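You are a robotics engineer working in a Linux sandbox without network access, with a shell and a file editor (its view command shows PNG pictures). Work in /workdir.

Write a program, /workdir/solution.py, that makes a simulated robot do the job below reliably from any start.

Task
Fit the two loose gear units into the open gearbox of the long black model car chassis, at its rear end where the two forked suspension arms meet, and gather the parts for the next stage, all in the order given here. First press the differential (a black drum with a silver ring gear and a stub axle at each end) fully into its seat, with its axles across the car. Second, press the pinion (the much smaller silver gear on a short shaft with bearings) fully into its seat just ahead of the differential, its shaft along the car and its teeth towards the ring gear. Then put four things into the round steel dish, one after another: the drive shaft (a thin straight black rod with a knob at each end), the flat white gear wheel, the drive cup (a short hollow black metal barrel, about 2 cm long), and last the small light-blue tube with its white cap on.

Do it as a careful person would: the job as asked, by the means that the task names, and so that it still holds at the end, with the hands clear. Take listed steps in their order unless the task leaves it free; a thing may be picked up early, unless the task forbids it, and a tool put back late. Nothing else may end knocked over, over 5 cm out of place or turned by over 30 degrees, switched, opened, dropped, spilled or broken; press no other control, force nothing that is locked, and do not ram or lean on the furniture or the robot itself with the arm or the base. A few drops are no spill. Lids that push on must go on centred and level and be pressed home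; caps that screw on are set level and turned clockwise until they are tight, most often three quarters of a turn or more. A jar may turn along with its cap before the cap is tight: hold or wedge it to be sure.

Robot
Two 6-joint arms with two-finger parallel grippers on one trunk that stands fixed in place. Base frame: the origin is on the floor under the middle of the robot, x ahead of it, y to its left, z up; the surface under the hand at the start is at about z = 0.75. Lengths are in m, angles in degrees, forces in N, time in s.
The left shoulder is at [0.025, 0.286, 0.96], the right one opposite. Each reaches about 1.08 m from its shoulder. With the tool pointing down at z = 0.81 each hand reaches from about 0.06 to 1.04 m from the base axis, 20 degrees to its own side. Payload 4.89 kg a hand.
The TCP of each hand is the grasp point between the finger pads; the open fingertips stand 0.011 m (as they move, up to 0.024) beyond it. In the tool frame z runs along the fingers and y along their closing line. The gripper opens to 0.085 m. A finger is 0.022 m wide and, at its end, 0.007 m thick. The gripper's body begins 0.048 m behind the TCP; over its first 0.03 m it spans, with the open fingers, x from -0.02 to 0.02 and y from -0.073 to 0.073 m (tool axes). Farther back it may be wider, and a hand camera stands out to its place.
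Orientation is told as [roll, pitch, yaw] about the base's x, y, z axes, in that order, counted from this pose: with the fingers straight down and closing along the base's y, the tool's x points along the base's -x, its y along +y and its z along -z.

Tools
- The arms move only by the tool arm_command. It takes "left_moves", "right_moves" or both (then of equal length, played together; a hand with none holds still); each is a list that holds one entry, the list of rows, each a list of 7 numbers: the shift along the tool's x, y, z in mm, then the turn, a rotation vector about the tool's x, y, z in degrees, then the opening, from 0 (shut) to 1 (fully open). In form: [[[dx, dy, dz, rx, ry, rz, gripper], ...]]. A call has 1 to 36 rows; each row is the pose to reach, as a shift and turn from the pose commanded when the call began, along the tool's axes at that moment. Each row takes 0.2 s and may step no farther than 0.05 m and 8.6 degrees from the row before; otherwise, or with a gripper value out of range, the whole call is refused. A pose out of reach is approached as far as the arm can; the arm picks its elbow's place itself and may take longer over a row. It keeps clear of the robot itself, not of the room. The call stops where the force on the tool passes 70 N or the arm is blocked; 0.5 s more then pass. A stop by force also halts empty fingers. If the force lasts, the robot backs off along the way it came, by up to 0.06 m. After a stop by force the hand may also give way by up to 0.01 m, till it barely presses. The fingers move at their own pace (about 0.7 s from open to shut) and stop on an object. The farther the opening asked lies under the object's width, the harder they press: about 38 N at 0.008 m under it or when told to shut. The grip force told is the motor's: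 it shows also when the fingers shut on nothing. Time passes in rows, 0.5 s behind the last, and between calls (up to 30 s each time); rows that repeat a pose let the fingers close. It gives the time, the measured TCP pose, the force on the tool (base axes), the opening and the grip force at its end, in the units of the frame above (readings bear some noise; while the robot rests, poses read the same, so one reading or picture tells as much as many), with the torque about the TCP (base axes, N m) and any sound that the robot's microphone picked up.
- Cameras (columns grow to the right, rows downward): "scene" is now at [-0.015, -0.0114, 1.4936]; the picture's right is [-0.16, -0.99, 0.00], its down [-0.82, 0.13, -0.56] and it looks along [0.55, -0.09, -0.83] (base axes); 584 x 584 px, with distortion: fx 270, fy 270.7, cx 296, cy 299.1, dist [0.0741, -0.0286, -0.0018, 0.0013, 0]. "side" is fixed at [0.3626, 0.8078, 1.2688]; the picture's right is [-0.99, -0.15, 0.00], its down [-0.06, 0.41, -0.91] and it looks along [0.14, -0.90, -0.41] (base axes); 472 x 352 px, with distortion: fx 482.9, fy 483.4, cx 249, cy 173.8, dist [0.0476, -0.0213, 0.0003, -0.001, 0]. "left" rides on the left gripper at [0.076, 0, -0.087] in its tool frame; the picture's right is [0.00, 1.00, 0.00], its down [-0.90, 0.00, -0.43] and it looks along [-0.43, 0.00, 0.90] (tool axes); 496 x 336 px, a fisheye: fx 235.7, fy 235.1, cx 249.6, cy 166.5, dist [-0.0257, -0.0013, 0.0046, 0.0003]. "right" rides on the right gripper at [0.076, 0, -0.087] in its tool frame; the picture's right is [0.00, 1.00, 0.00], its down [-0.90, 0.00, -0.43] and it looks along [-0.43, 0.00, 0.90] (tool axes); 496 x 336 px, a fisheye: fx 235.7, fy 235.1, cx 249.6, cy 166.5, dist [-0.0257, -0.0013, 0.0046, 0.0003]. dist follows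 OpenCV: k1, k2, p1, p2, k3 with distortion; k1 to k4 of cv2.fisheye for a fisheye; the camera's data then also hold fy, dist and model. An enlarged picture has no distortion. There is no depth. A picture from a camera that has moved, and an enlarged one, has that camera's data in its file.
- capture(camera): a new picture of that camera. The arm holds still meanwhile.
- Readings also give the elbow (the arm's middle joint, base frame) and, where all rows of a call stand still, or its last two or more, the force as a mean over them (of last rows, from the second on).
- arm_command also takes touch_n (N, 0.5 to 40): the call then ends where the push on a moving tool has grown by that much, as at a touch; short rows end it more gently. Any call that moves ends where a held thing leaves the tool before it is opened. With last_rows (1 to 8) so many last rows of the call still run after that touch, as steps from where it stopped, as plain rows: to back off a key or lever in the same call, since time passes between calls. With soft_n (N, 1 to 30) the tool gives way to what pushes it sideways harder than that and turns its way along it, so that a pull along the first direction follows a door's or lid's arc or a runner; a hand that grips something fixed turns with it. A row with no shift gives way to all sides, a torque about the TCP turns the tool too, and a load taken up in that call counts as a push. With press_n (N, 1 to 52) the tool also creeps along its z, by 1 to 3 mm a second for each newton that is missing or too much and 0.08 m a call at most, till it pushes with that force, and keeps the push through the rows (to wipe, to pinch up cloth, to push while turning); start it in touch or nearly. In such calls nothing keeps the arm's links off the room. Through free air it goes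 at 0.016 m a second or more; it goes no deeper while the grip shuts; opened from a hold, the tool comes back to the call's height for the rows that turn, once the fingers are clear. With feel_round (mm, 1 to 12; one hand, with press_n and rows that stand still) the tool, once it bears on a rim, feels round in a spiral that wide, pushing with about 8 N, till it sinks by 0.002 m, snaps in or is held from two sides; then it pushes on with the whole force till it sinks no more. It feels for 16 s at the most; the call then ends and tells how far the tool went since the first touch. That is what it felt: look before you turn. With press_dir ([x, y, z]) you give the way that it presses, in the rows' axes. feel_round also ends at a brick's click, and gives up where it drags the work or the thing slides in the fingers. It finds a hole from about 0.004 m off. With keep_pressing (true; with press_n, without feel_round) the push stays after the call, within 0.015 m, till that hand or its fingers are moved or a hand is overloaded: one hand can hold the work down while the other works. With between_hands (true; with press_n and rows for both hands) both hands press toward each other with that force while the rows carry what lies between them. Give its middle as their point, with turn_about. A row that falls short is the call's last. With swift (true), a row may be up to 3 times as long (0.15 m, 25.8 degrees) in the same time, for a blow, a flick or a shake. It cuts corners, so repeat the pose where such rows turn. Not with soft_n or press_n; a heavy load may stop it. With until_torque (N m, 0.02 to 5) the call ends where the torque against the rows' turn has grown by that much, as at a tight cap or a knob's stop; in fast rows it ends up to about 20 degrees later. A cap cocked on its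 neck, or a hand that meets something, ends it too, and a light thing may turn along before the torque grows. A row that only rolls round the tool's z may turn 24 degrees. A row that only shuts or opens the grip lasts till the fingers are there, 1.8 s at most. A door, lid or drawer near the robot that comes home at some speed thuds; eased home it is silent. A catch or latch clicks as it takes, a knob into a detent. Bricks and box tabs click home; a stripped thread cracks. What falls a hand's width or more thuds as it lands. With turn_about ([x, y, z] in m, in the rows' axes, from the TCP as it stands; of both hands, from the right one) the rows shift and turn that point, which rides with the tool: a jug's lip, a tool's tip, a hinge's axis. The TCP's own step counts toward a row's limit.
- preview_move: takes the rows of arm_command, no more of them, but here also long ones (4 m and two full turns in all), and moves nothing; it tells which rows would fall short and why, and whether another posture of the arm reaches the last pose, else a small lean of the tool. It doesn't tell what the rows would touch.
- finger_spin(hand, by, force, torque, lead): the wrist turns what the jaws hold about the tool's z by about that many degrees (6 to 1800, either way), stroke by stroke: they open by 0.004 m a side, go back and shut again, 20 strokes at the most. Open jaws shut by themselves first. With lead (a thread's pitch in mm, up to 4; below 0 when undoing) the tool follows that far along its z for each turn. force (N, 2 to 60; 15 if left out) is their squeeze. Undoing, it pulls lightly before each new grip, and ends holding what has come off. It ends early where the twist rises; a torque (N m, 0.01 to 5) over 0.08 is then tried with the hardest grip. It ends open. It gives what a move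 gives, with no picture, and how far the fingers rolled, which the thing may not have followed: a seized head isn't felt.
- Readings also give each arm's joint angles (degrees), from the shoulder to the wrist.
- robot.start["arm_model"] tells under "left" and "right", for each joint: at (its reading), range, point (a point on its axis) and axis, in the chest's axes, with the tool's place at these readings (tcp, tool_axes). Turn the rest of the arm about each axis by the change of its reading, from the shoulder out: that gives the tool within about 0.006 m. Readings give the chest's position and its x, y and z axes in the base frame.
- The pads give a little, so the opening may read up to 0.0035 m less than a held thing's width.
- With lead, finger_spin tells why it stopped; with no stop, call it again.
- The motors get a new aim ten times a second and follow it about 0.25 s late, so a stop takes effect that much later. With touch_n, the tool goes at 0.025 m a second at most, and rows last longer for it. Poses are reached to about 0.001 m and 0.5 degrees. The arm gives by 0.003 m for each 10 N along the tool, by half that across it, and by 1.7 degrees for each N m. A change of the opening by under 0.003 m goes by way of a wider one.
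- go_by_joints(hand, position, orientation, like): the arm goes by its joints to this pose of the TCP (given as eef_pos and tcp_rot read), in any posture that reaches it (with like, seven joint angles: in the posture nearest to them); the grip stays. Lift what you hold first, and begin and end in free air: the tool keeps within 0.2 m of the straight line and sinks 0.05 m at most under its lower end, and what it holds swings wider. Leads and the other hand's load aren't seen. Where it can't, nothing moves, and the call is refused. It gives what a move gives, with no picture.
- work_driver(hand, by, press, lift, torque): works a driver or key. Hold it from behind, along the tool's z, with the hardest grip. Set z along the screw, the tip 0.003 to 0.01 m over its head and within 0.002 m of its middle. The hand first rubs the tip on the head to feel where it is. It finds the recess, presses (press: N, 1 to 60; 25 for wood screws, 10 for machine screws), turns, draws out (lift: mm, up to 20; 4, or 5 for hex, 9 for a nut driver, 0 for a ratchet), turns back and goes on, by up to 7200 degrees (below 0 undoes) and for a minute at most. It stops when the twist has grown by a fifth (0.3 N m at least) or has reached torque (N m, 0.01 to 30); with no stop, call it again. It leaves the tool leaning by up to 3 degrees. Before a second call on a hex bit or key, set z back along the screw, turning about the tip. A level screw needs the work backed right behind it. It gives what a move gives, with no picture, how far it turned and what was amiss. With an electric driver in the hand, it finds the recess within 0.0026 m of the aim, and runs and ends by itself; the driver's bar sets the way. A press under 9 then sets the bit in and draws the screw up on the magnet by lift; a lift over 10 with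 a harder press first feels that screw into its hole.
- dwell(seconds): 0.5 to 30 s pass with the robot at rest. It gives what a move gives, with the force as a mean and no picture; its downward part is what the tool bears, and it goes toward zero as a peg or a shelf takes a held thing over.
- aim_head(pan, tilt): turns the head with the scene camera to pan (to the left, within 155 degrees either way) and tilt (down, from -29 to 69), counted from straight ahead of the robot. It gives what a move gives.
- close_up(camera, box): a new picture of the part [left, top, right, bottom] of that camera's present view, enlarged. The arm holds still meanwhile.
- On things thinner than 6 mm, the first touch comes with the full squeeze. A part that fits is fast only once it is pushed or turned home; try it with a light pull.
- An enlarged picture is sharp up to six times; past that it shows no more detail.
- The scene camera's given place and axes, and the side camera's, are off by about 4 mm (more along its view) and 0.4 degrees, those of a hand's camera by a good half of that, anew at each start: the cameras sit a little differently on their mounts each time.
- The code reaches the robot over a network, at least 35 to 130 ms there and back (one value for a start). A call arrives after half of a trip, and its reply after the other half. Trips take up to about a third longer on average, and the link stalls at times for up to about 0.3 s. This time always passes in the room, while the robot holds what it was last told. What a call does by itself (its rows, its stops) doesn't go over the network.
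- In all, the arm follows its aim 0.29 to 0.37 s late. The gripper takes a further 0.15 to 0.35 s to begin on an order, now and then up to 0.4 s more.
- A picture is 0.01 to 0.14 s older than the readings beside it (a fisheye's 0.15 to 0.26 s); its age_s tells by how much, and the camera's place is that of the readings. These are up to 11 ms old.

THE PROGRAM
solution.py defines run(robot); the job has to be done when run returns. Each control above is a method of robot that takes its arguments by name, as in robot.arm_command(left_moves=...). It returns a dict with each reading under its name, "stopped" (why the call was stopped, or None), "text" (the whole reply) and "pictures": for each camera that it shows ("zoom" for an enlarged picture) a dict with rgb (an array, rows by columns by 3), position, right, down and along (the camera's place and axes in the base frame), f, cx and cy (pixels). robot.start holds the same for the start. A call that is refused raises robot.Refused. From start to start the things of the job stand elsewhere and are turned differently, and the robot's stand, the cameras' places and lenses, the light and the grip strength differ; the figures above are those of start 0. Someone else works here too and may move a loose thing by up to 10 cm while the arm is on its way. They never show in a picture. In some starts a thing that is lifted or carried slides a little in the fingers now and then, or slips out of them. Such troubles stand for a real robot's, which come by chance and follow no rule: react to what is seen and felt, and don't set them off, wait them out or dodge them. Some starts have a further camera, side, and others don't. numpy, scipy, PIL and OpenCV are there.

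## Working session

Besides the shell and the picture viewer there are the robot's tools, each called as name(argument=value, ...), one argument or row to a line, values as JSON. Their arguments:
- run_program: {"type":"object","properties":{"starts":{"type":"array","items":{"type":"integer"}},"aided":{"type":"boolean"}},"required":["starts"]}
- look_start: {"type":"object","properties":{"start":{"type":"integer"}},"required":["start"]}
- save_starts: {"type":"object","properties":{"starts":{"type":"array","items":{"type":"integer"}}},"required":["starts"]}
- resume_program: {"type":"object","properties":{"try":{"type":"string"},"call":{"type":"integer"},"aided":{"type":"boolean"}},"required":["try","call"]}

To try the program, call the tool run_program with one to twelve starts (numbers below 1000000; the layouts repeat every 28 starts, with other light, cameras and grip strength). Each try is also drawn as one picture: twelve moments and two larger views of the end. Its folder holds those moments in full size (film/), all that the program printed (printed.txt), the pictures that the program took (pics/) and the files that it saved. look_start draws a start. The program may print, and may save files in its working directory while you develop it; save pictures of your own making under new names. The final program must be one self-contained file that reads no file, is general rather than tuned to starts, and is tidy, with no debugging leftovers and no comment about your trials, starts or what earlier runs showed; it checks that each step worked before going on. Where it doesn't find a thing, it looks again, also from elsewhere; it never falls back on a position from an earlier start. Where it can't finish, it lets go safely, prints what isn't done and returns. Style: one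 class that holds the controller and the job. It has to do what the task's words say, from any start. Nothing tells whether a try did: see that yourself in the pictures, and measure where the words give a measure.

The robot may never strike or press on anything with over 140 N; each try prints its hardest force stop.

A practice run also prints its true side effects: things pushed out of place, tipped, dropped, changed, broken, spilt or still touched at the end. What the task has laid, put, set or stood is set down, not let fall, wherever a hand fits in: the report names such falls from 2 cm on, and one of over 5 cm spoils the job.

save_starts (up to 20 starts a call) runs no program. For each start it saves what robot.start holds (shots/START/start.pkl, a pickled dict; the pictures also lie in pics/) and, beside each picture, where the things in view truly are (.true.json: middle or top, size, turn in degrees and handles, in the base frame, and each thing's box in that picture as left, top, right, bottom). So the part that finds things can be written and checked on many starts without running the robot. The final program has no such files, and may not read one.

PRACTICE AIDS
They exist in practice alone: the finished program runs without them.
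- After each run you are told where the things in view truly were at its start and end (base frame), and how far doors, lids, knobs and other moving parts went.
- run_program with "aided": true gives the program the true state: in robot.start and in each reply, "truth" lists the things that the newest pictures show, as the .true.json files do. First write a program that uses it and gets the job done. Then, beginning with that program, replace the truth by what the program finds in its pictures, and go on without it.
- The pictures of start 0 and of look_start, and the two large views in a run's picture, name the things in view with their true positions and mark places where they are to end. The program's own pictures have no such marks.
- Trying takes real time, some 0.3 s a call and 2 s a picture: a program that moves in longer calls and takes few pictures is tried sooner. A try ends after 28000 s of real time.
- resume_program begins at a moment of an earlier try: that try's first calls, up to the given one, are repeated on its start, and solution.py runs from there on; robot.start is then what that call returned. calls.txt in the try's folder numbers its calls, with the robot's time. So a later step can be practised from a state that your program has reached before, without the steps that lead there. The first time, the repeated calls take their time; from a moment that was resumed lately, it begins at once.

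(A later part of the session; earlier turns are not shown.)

View /tmp/end_gearbox.png

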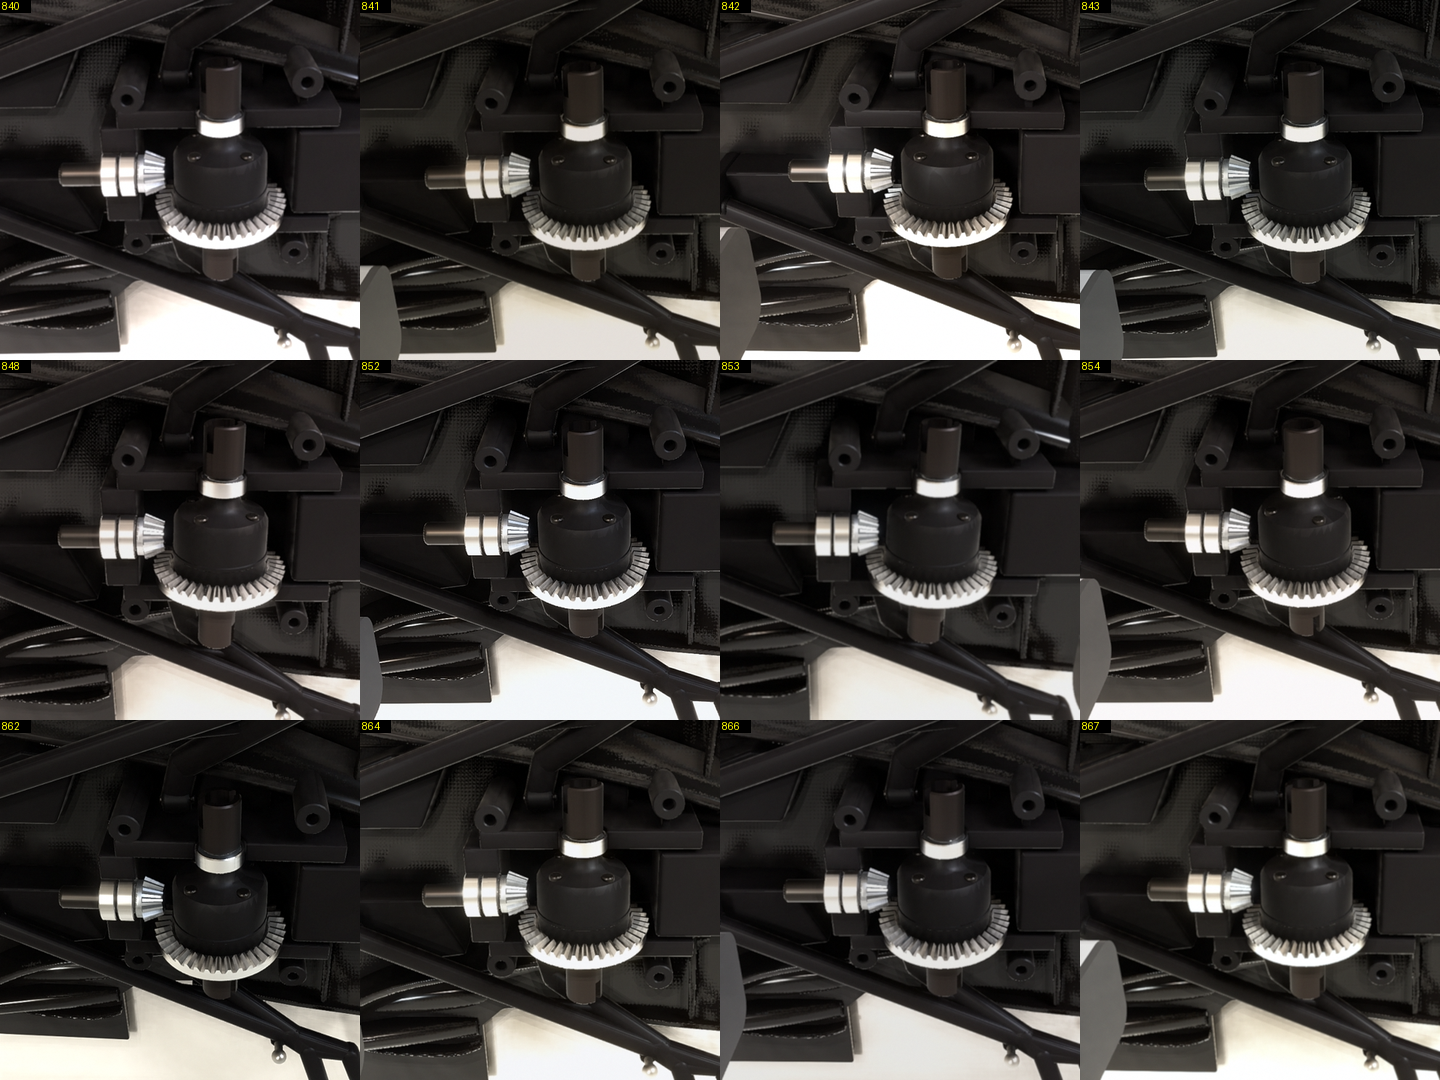

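View /tmp/end_dish.png

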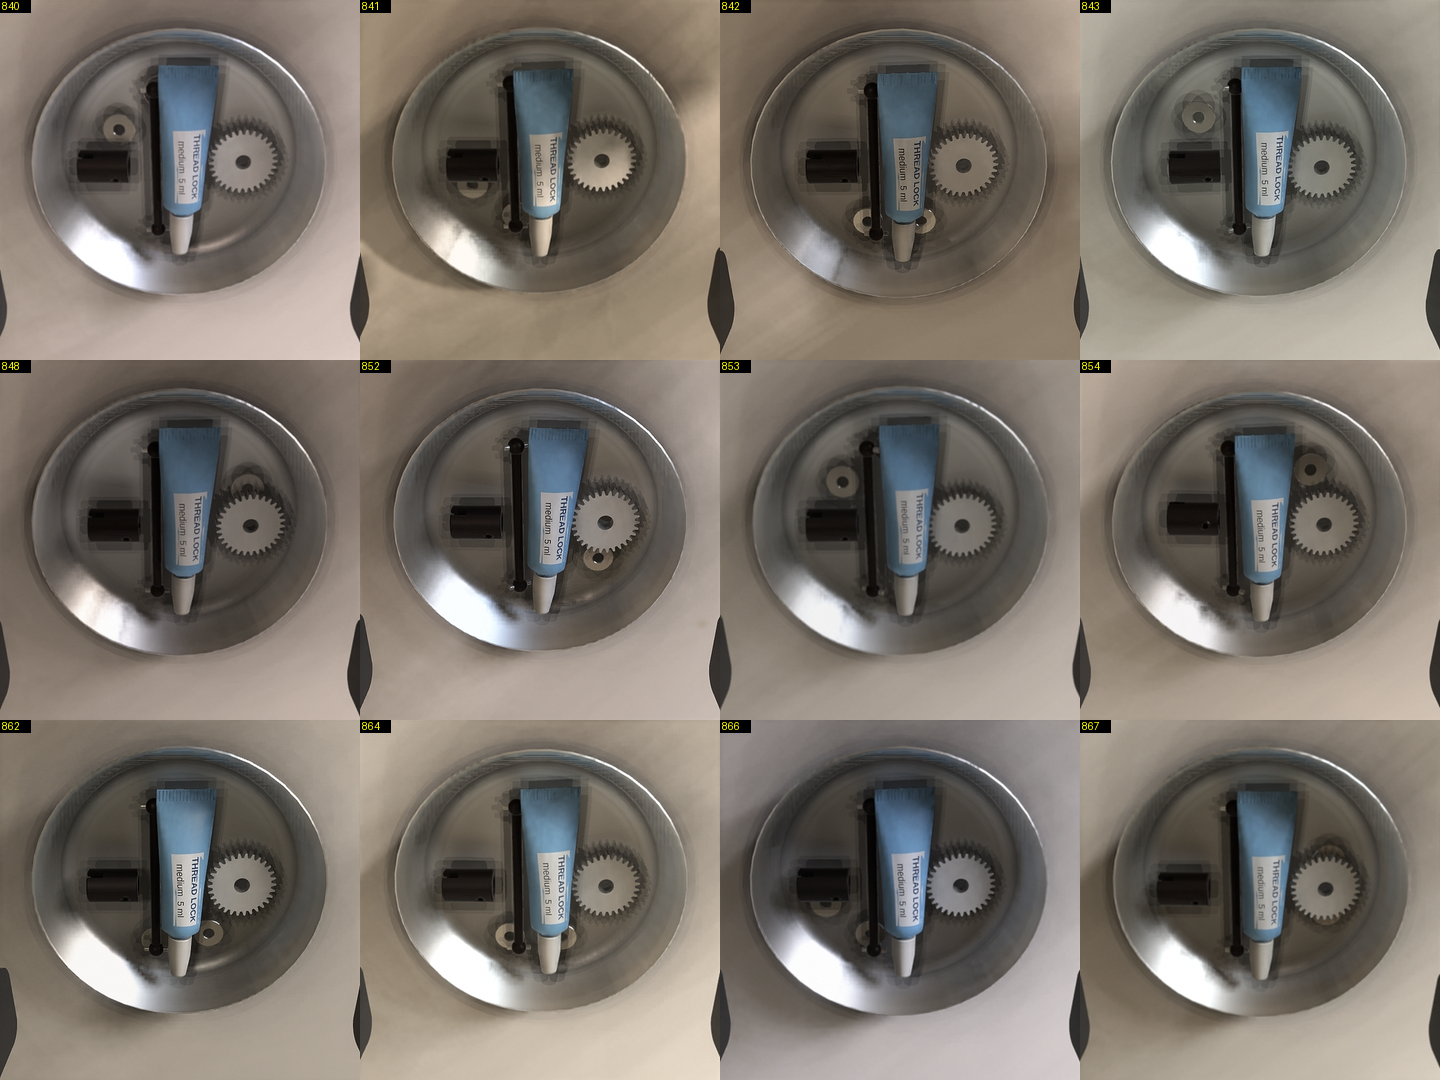

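View /tmp/zooms_854.png

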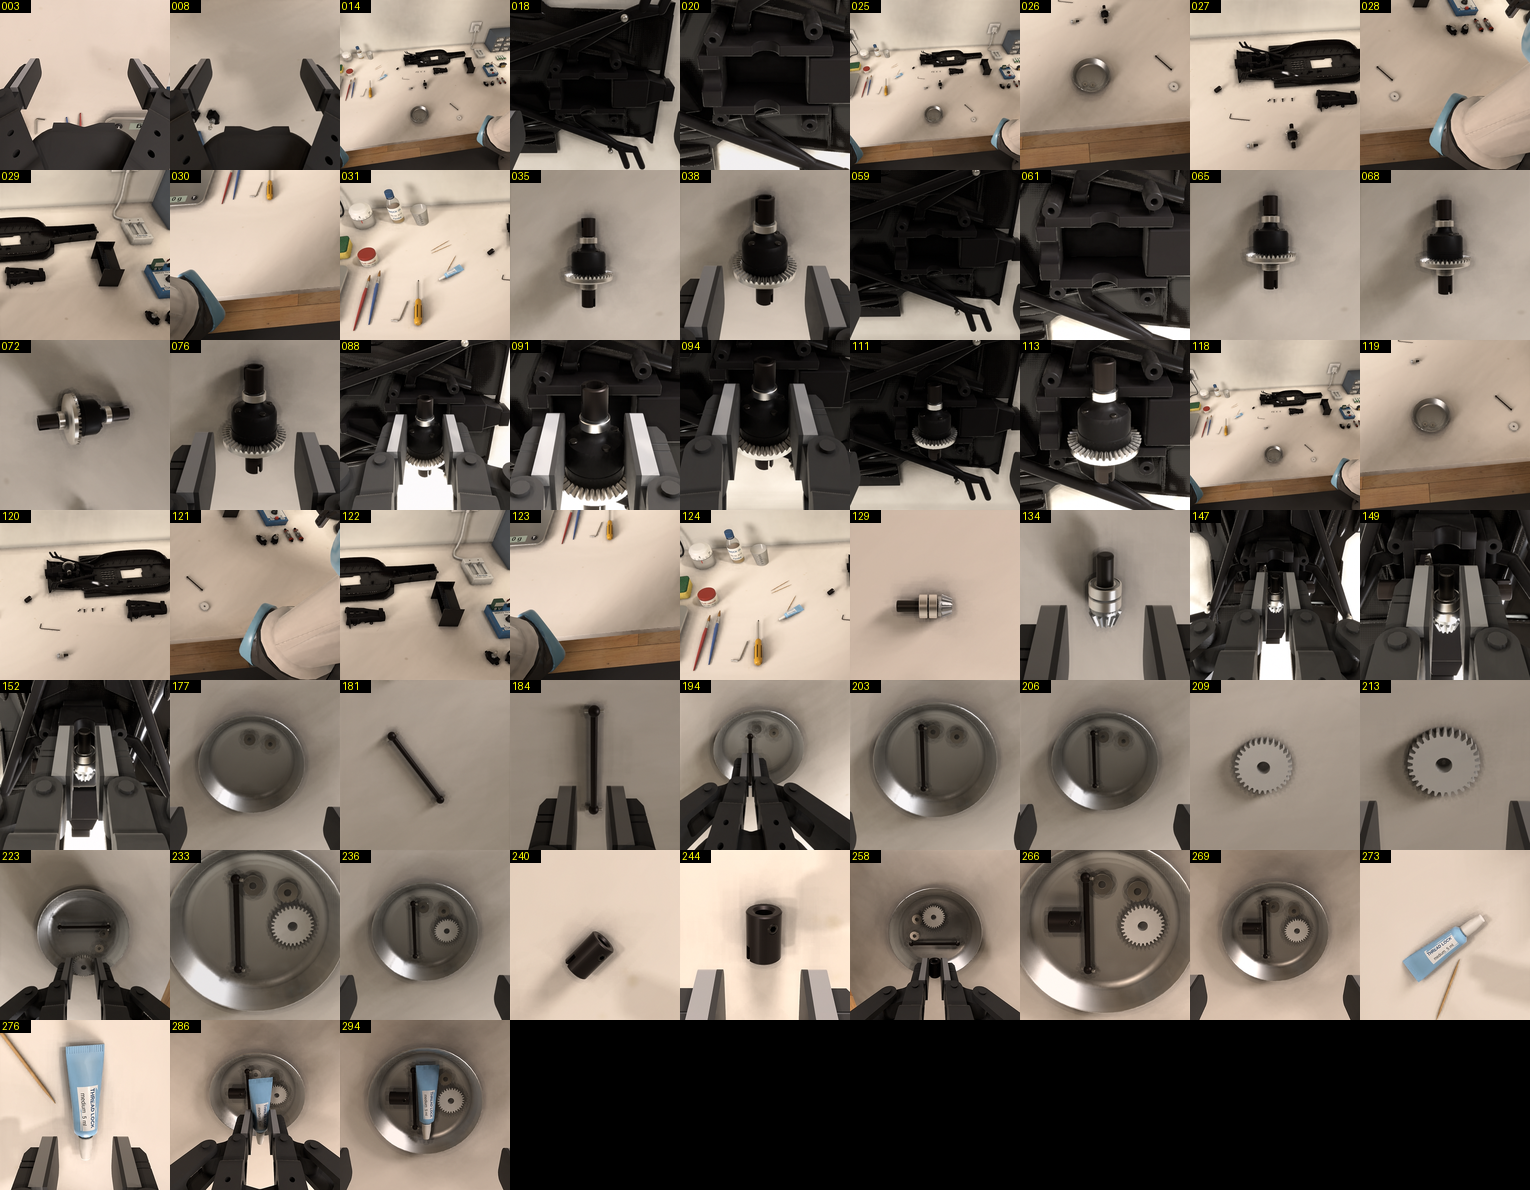

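View /tmp/zooms_866.png

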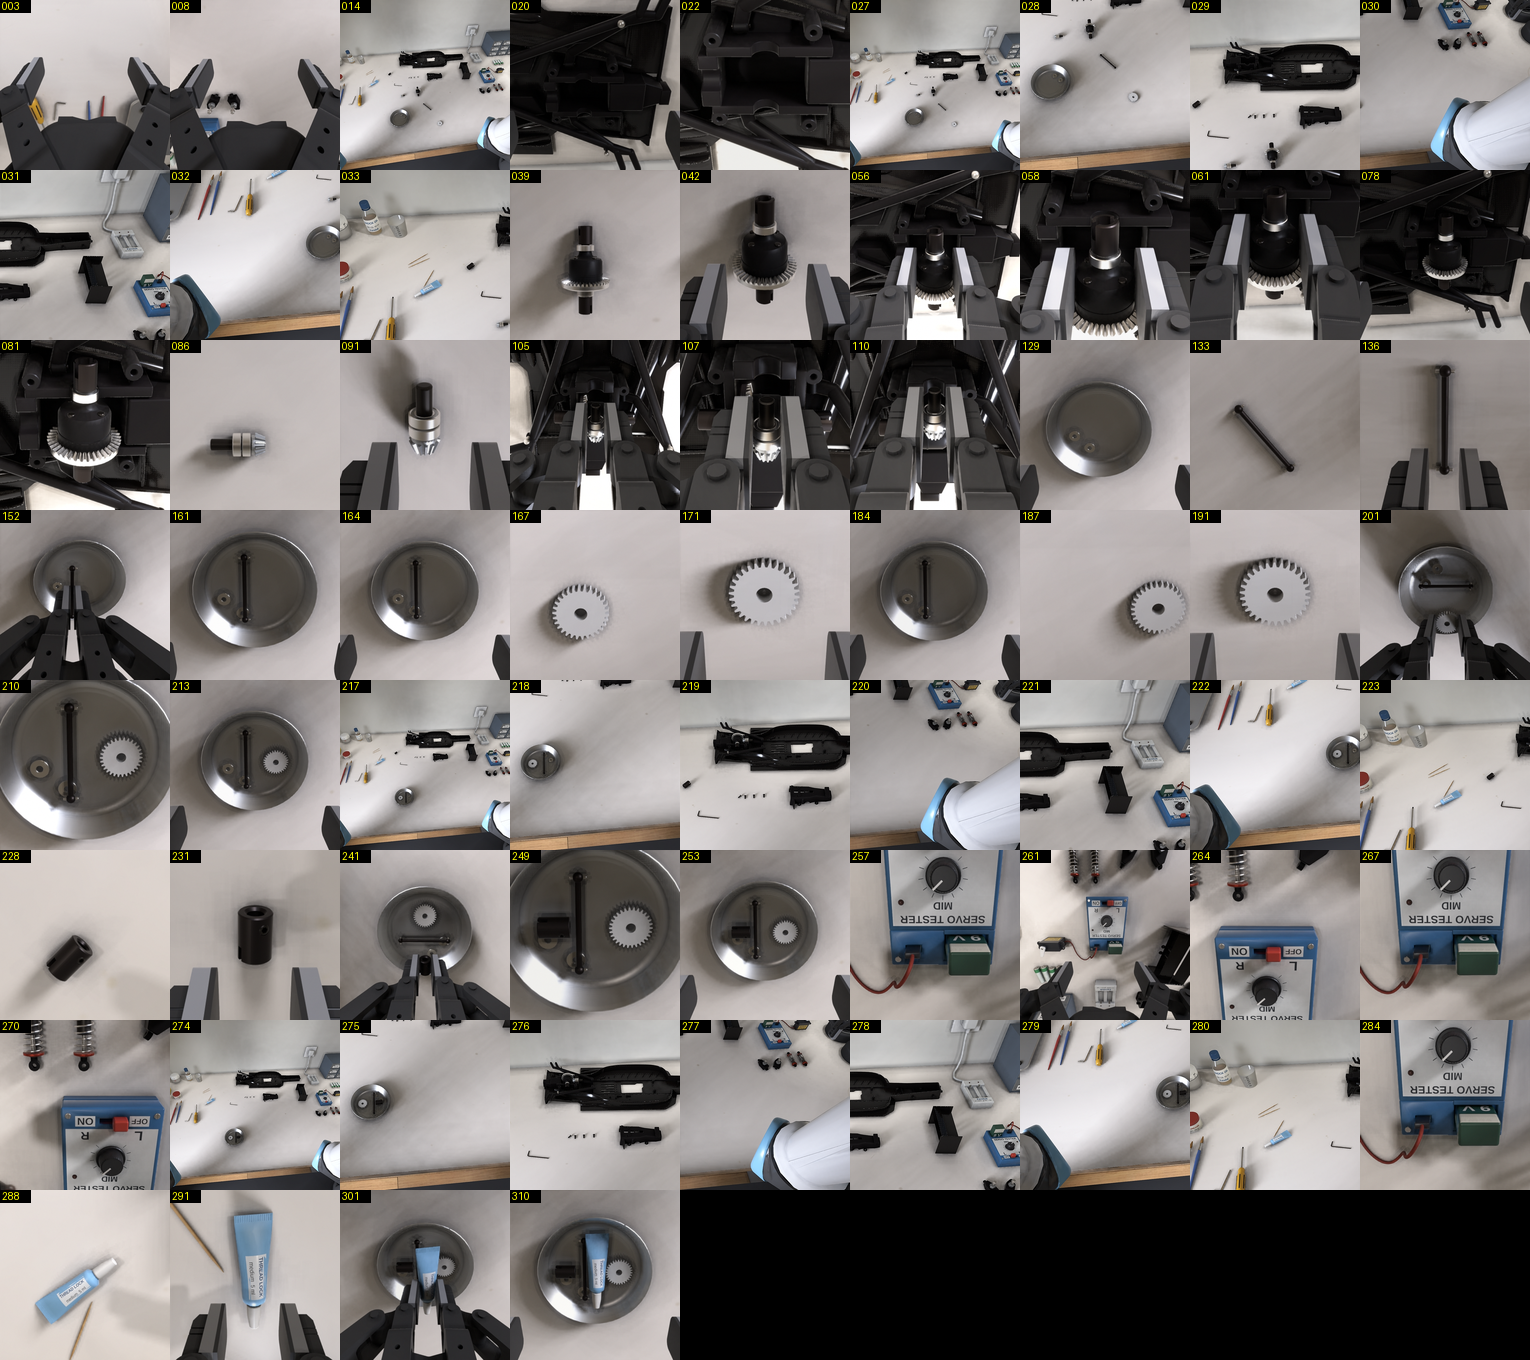

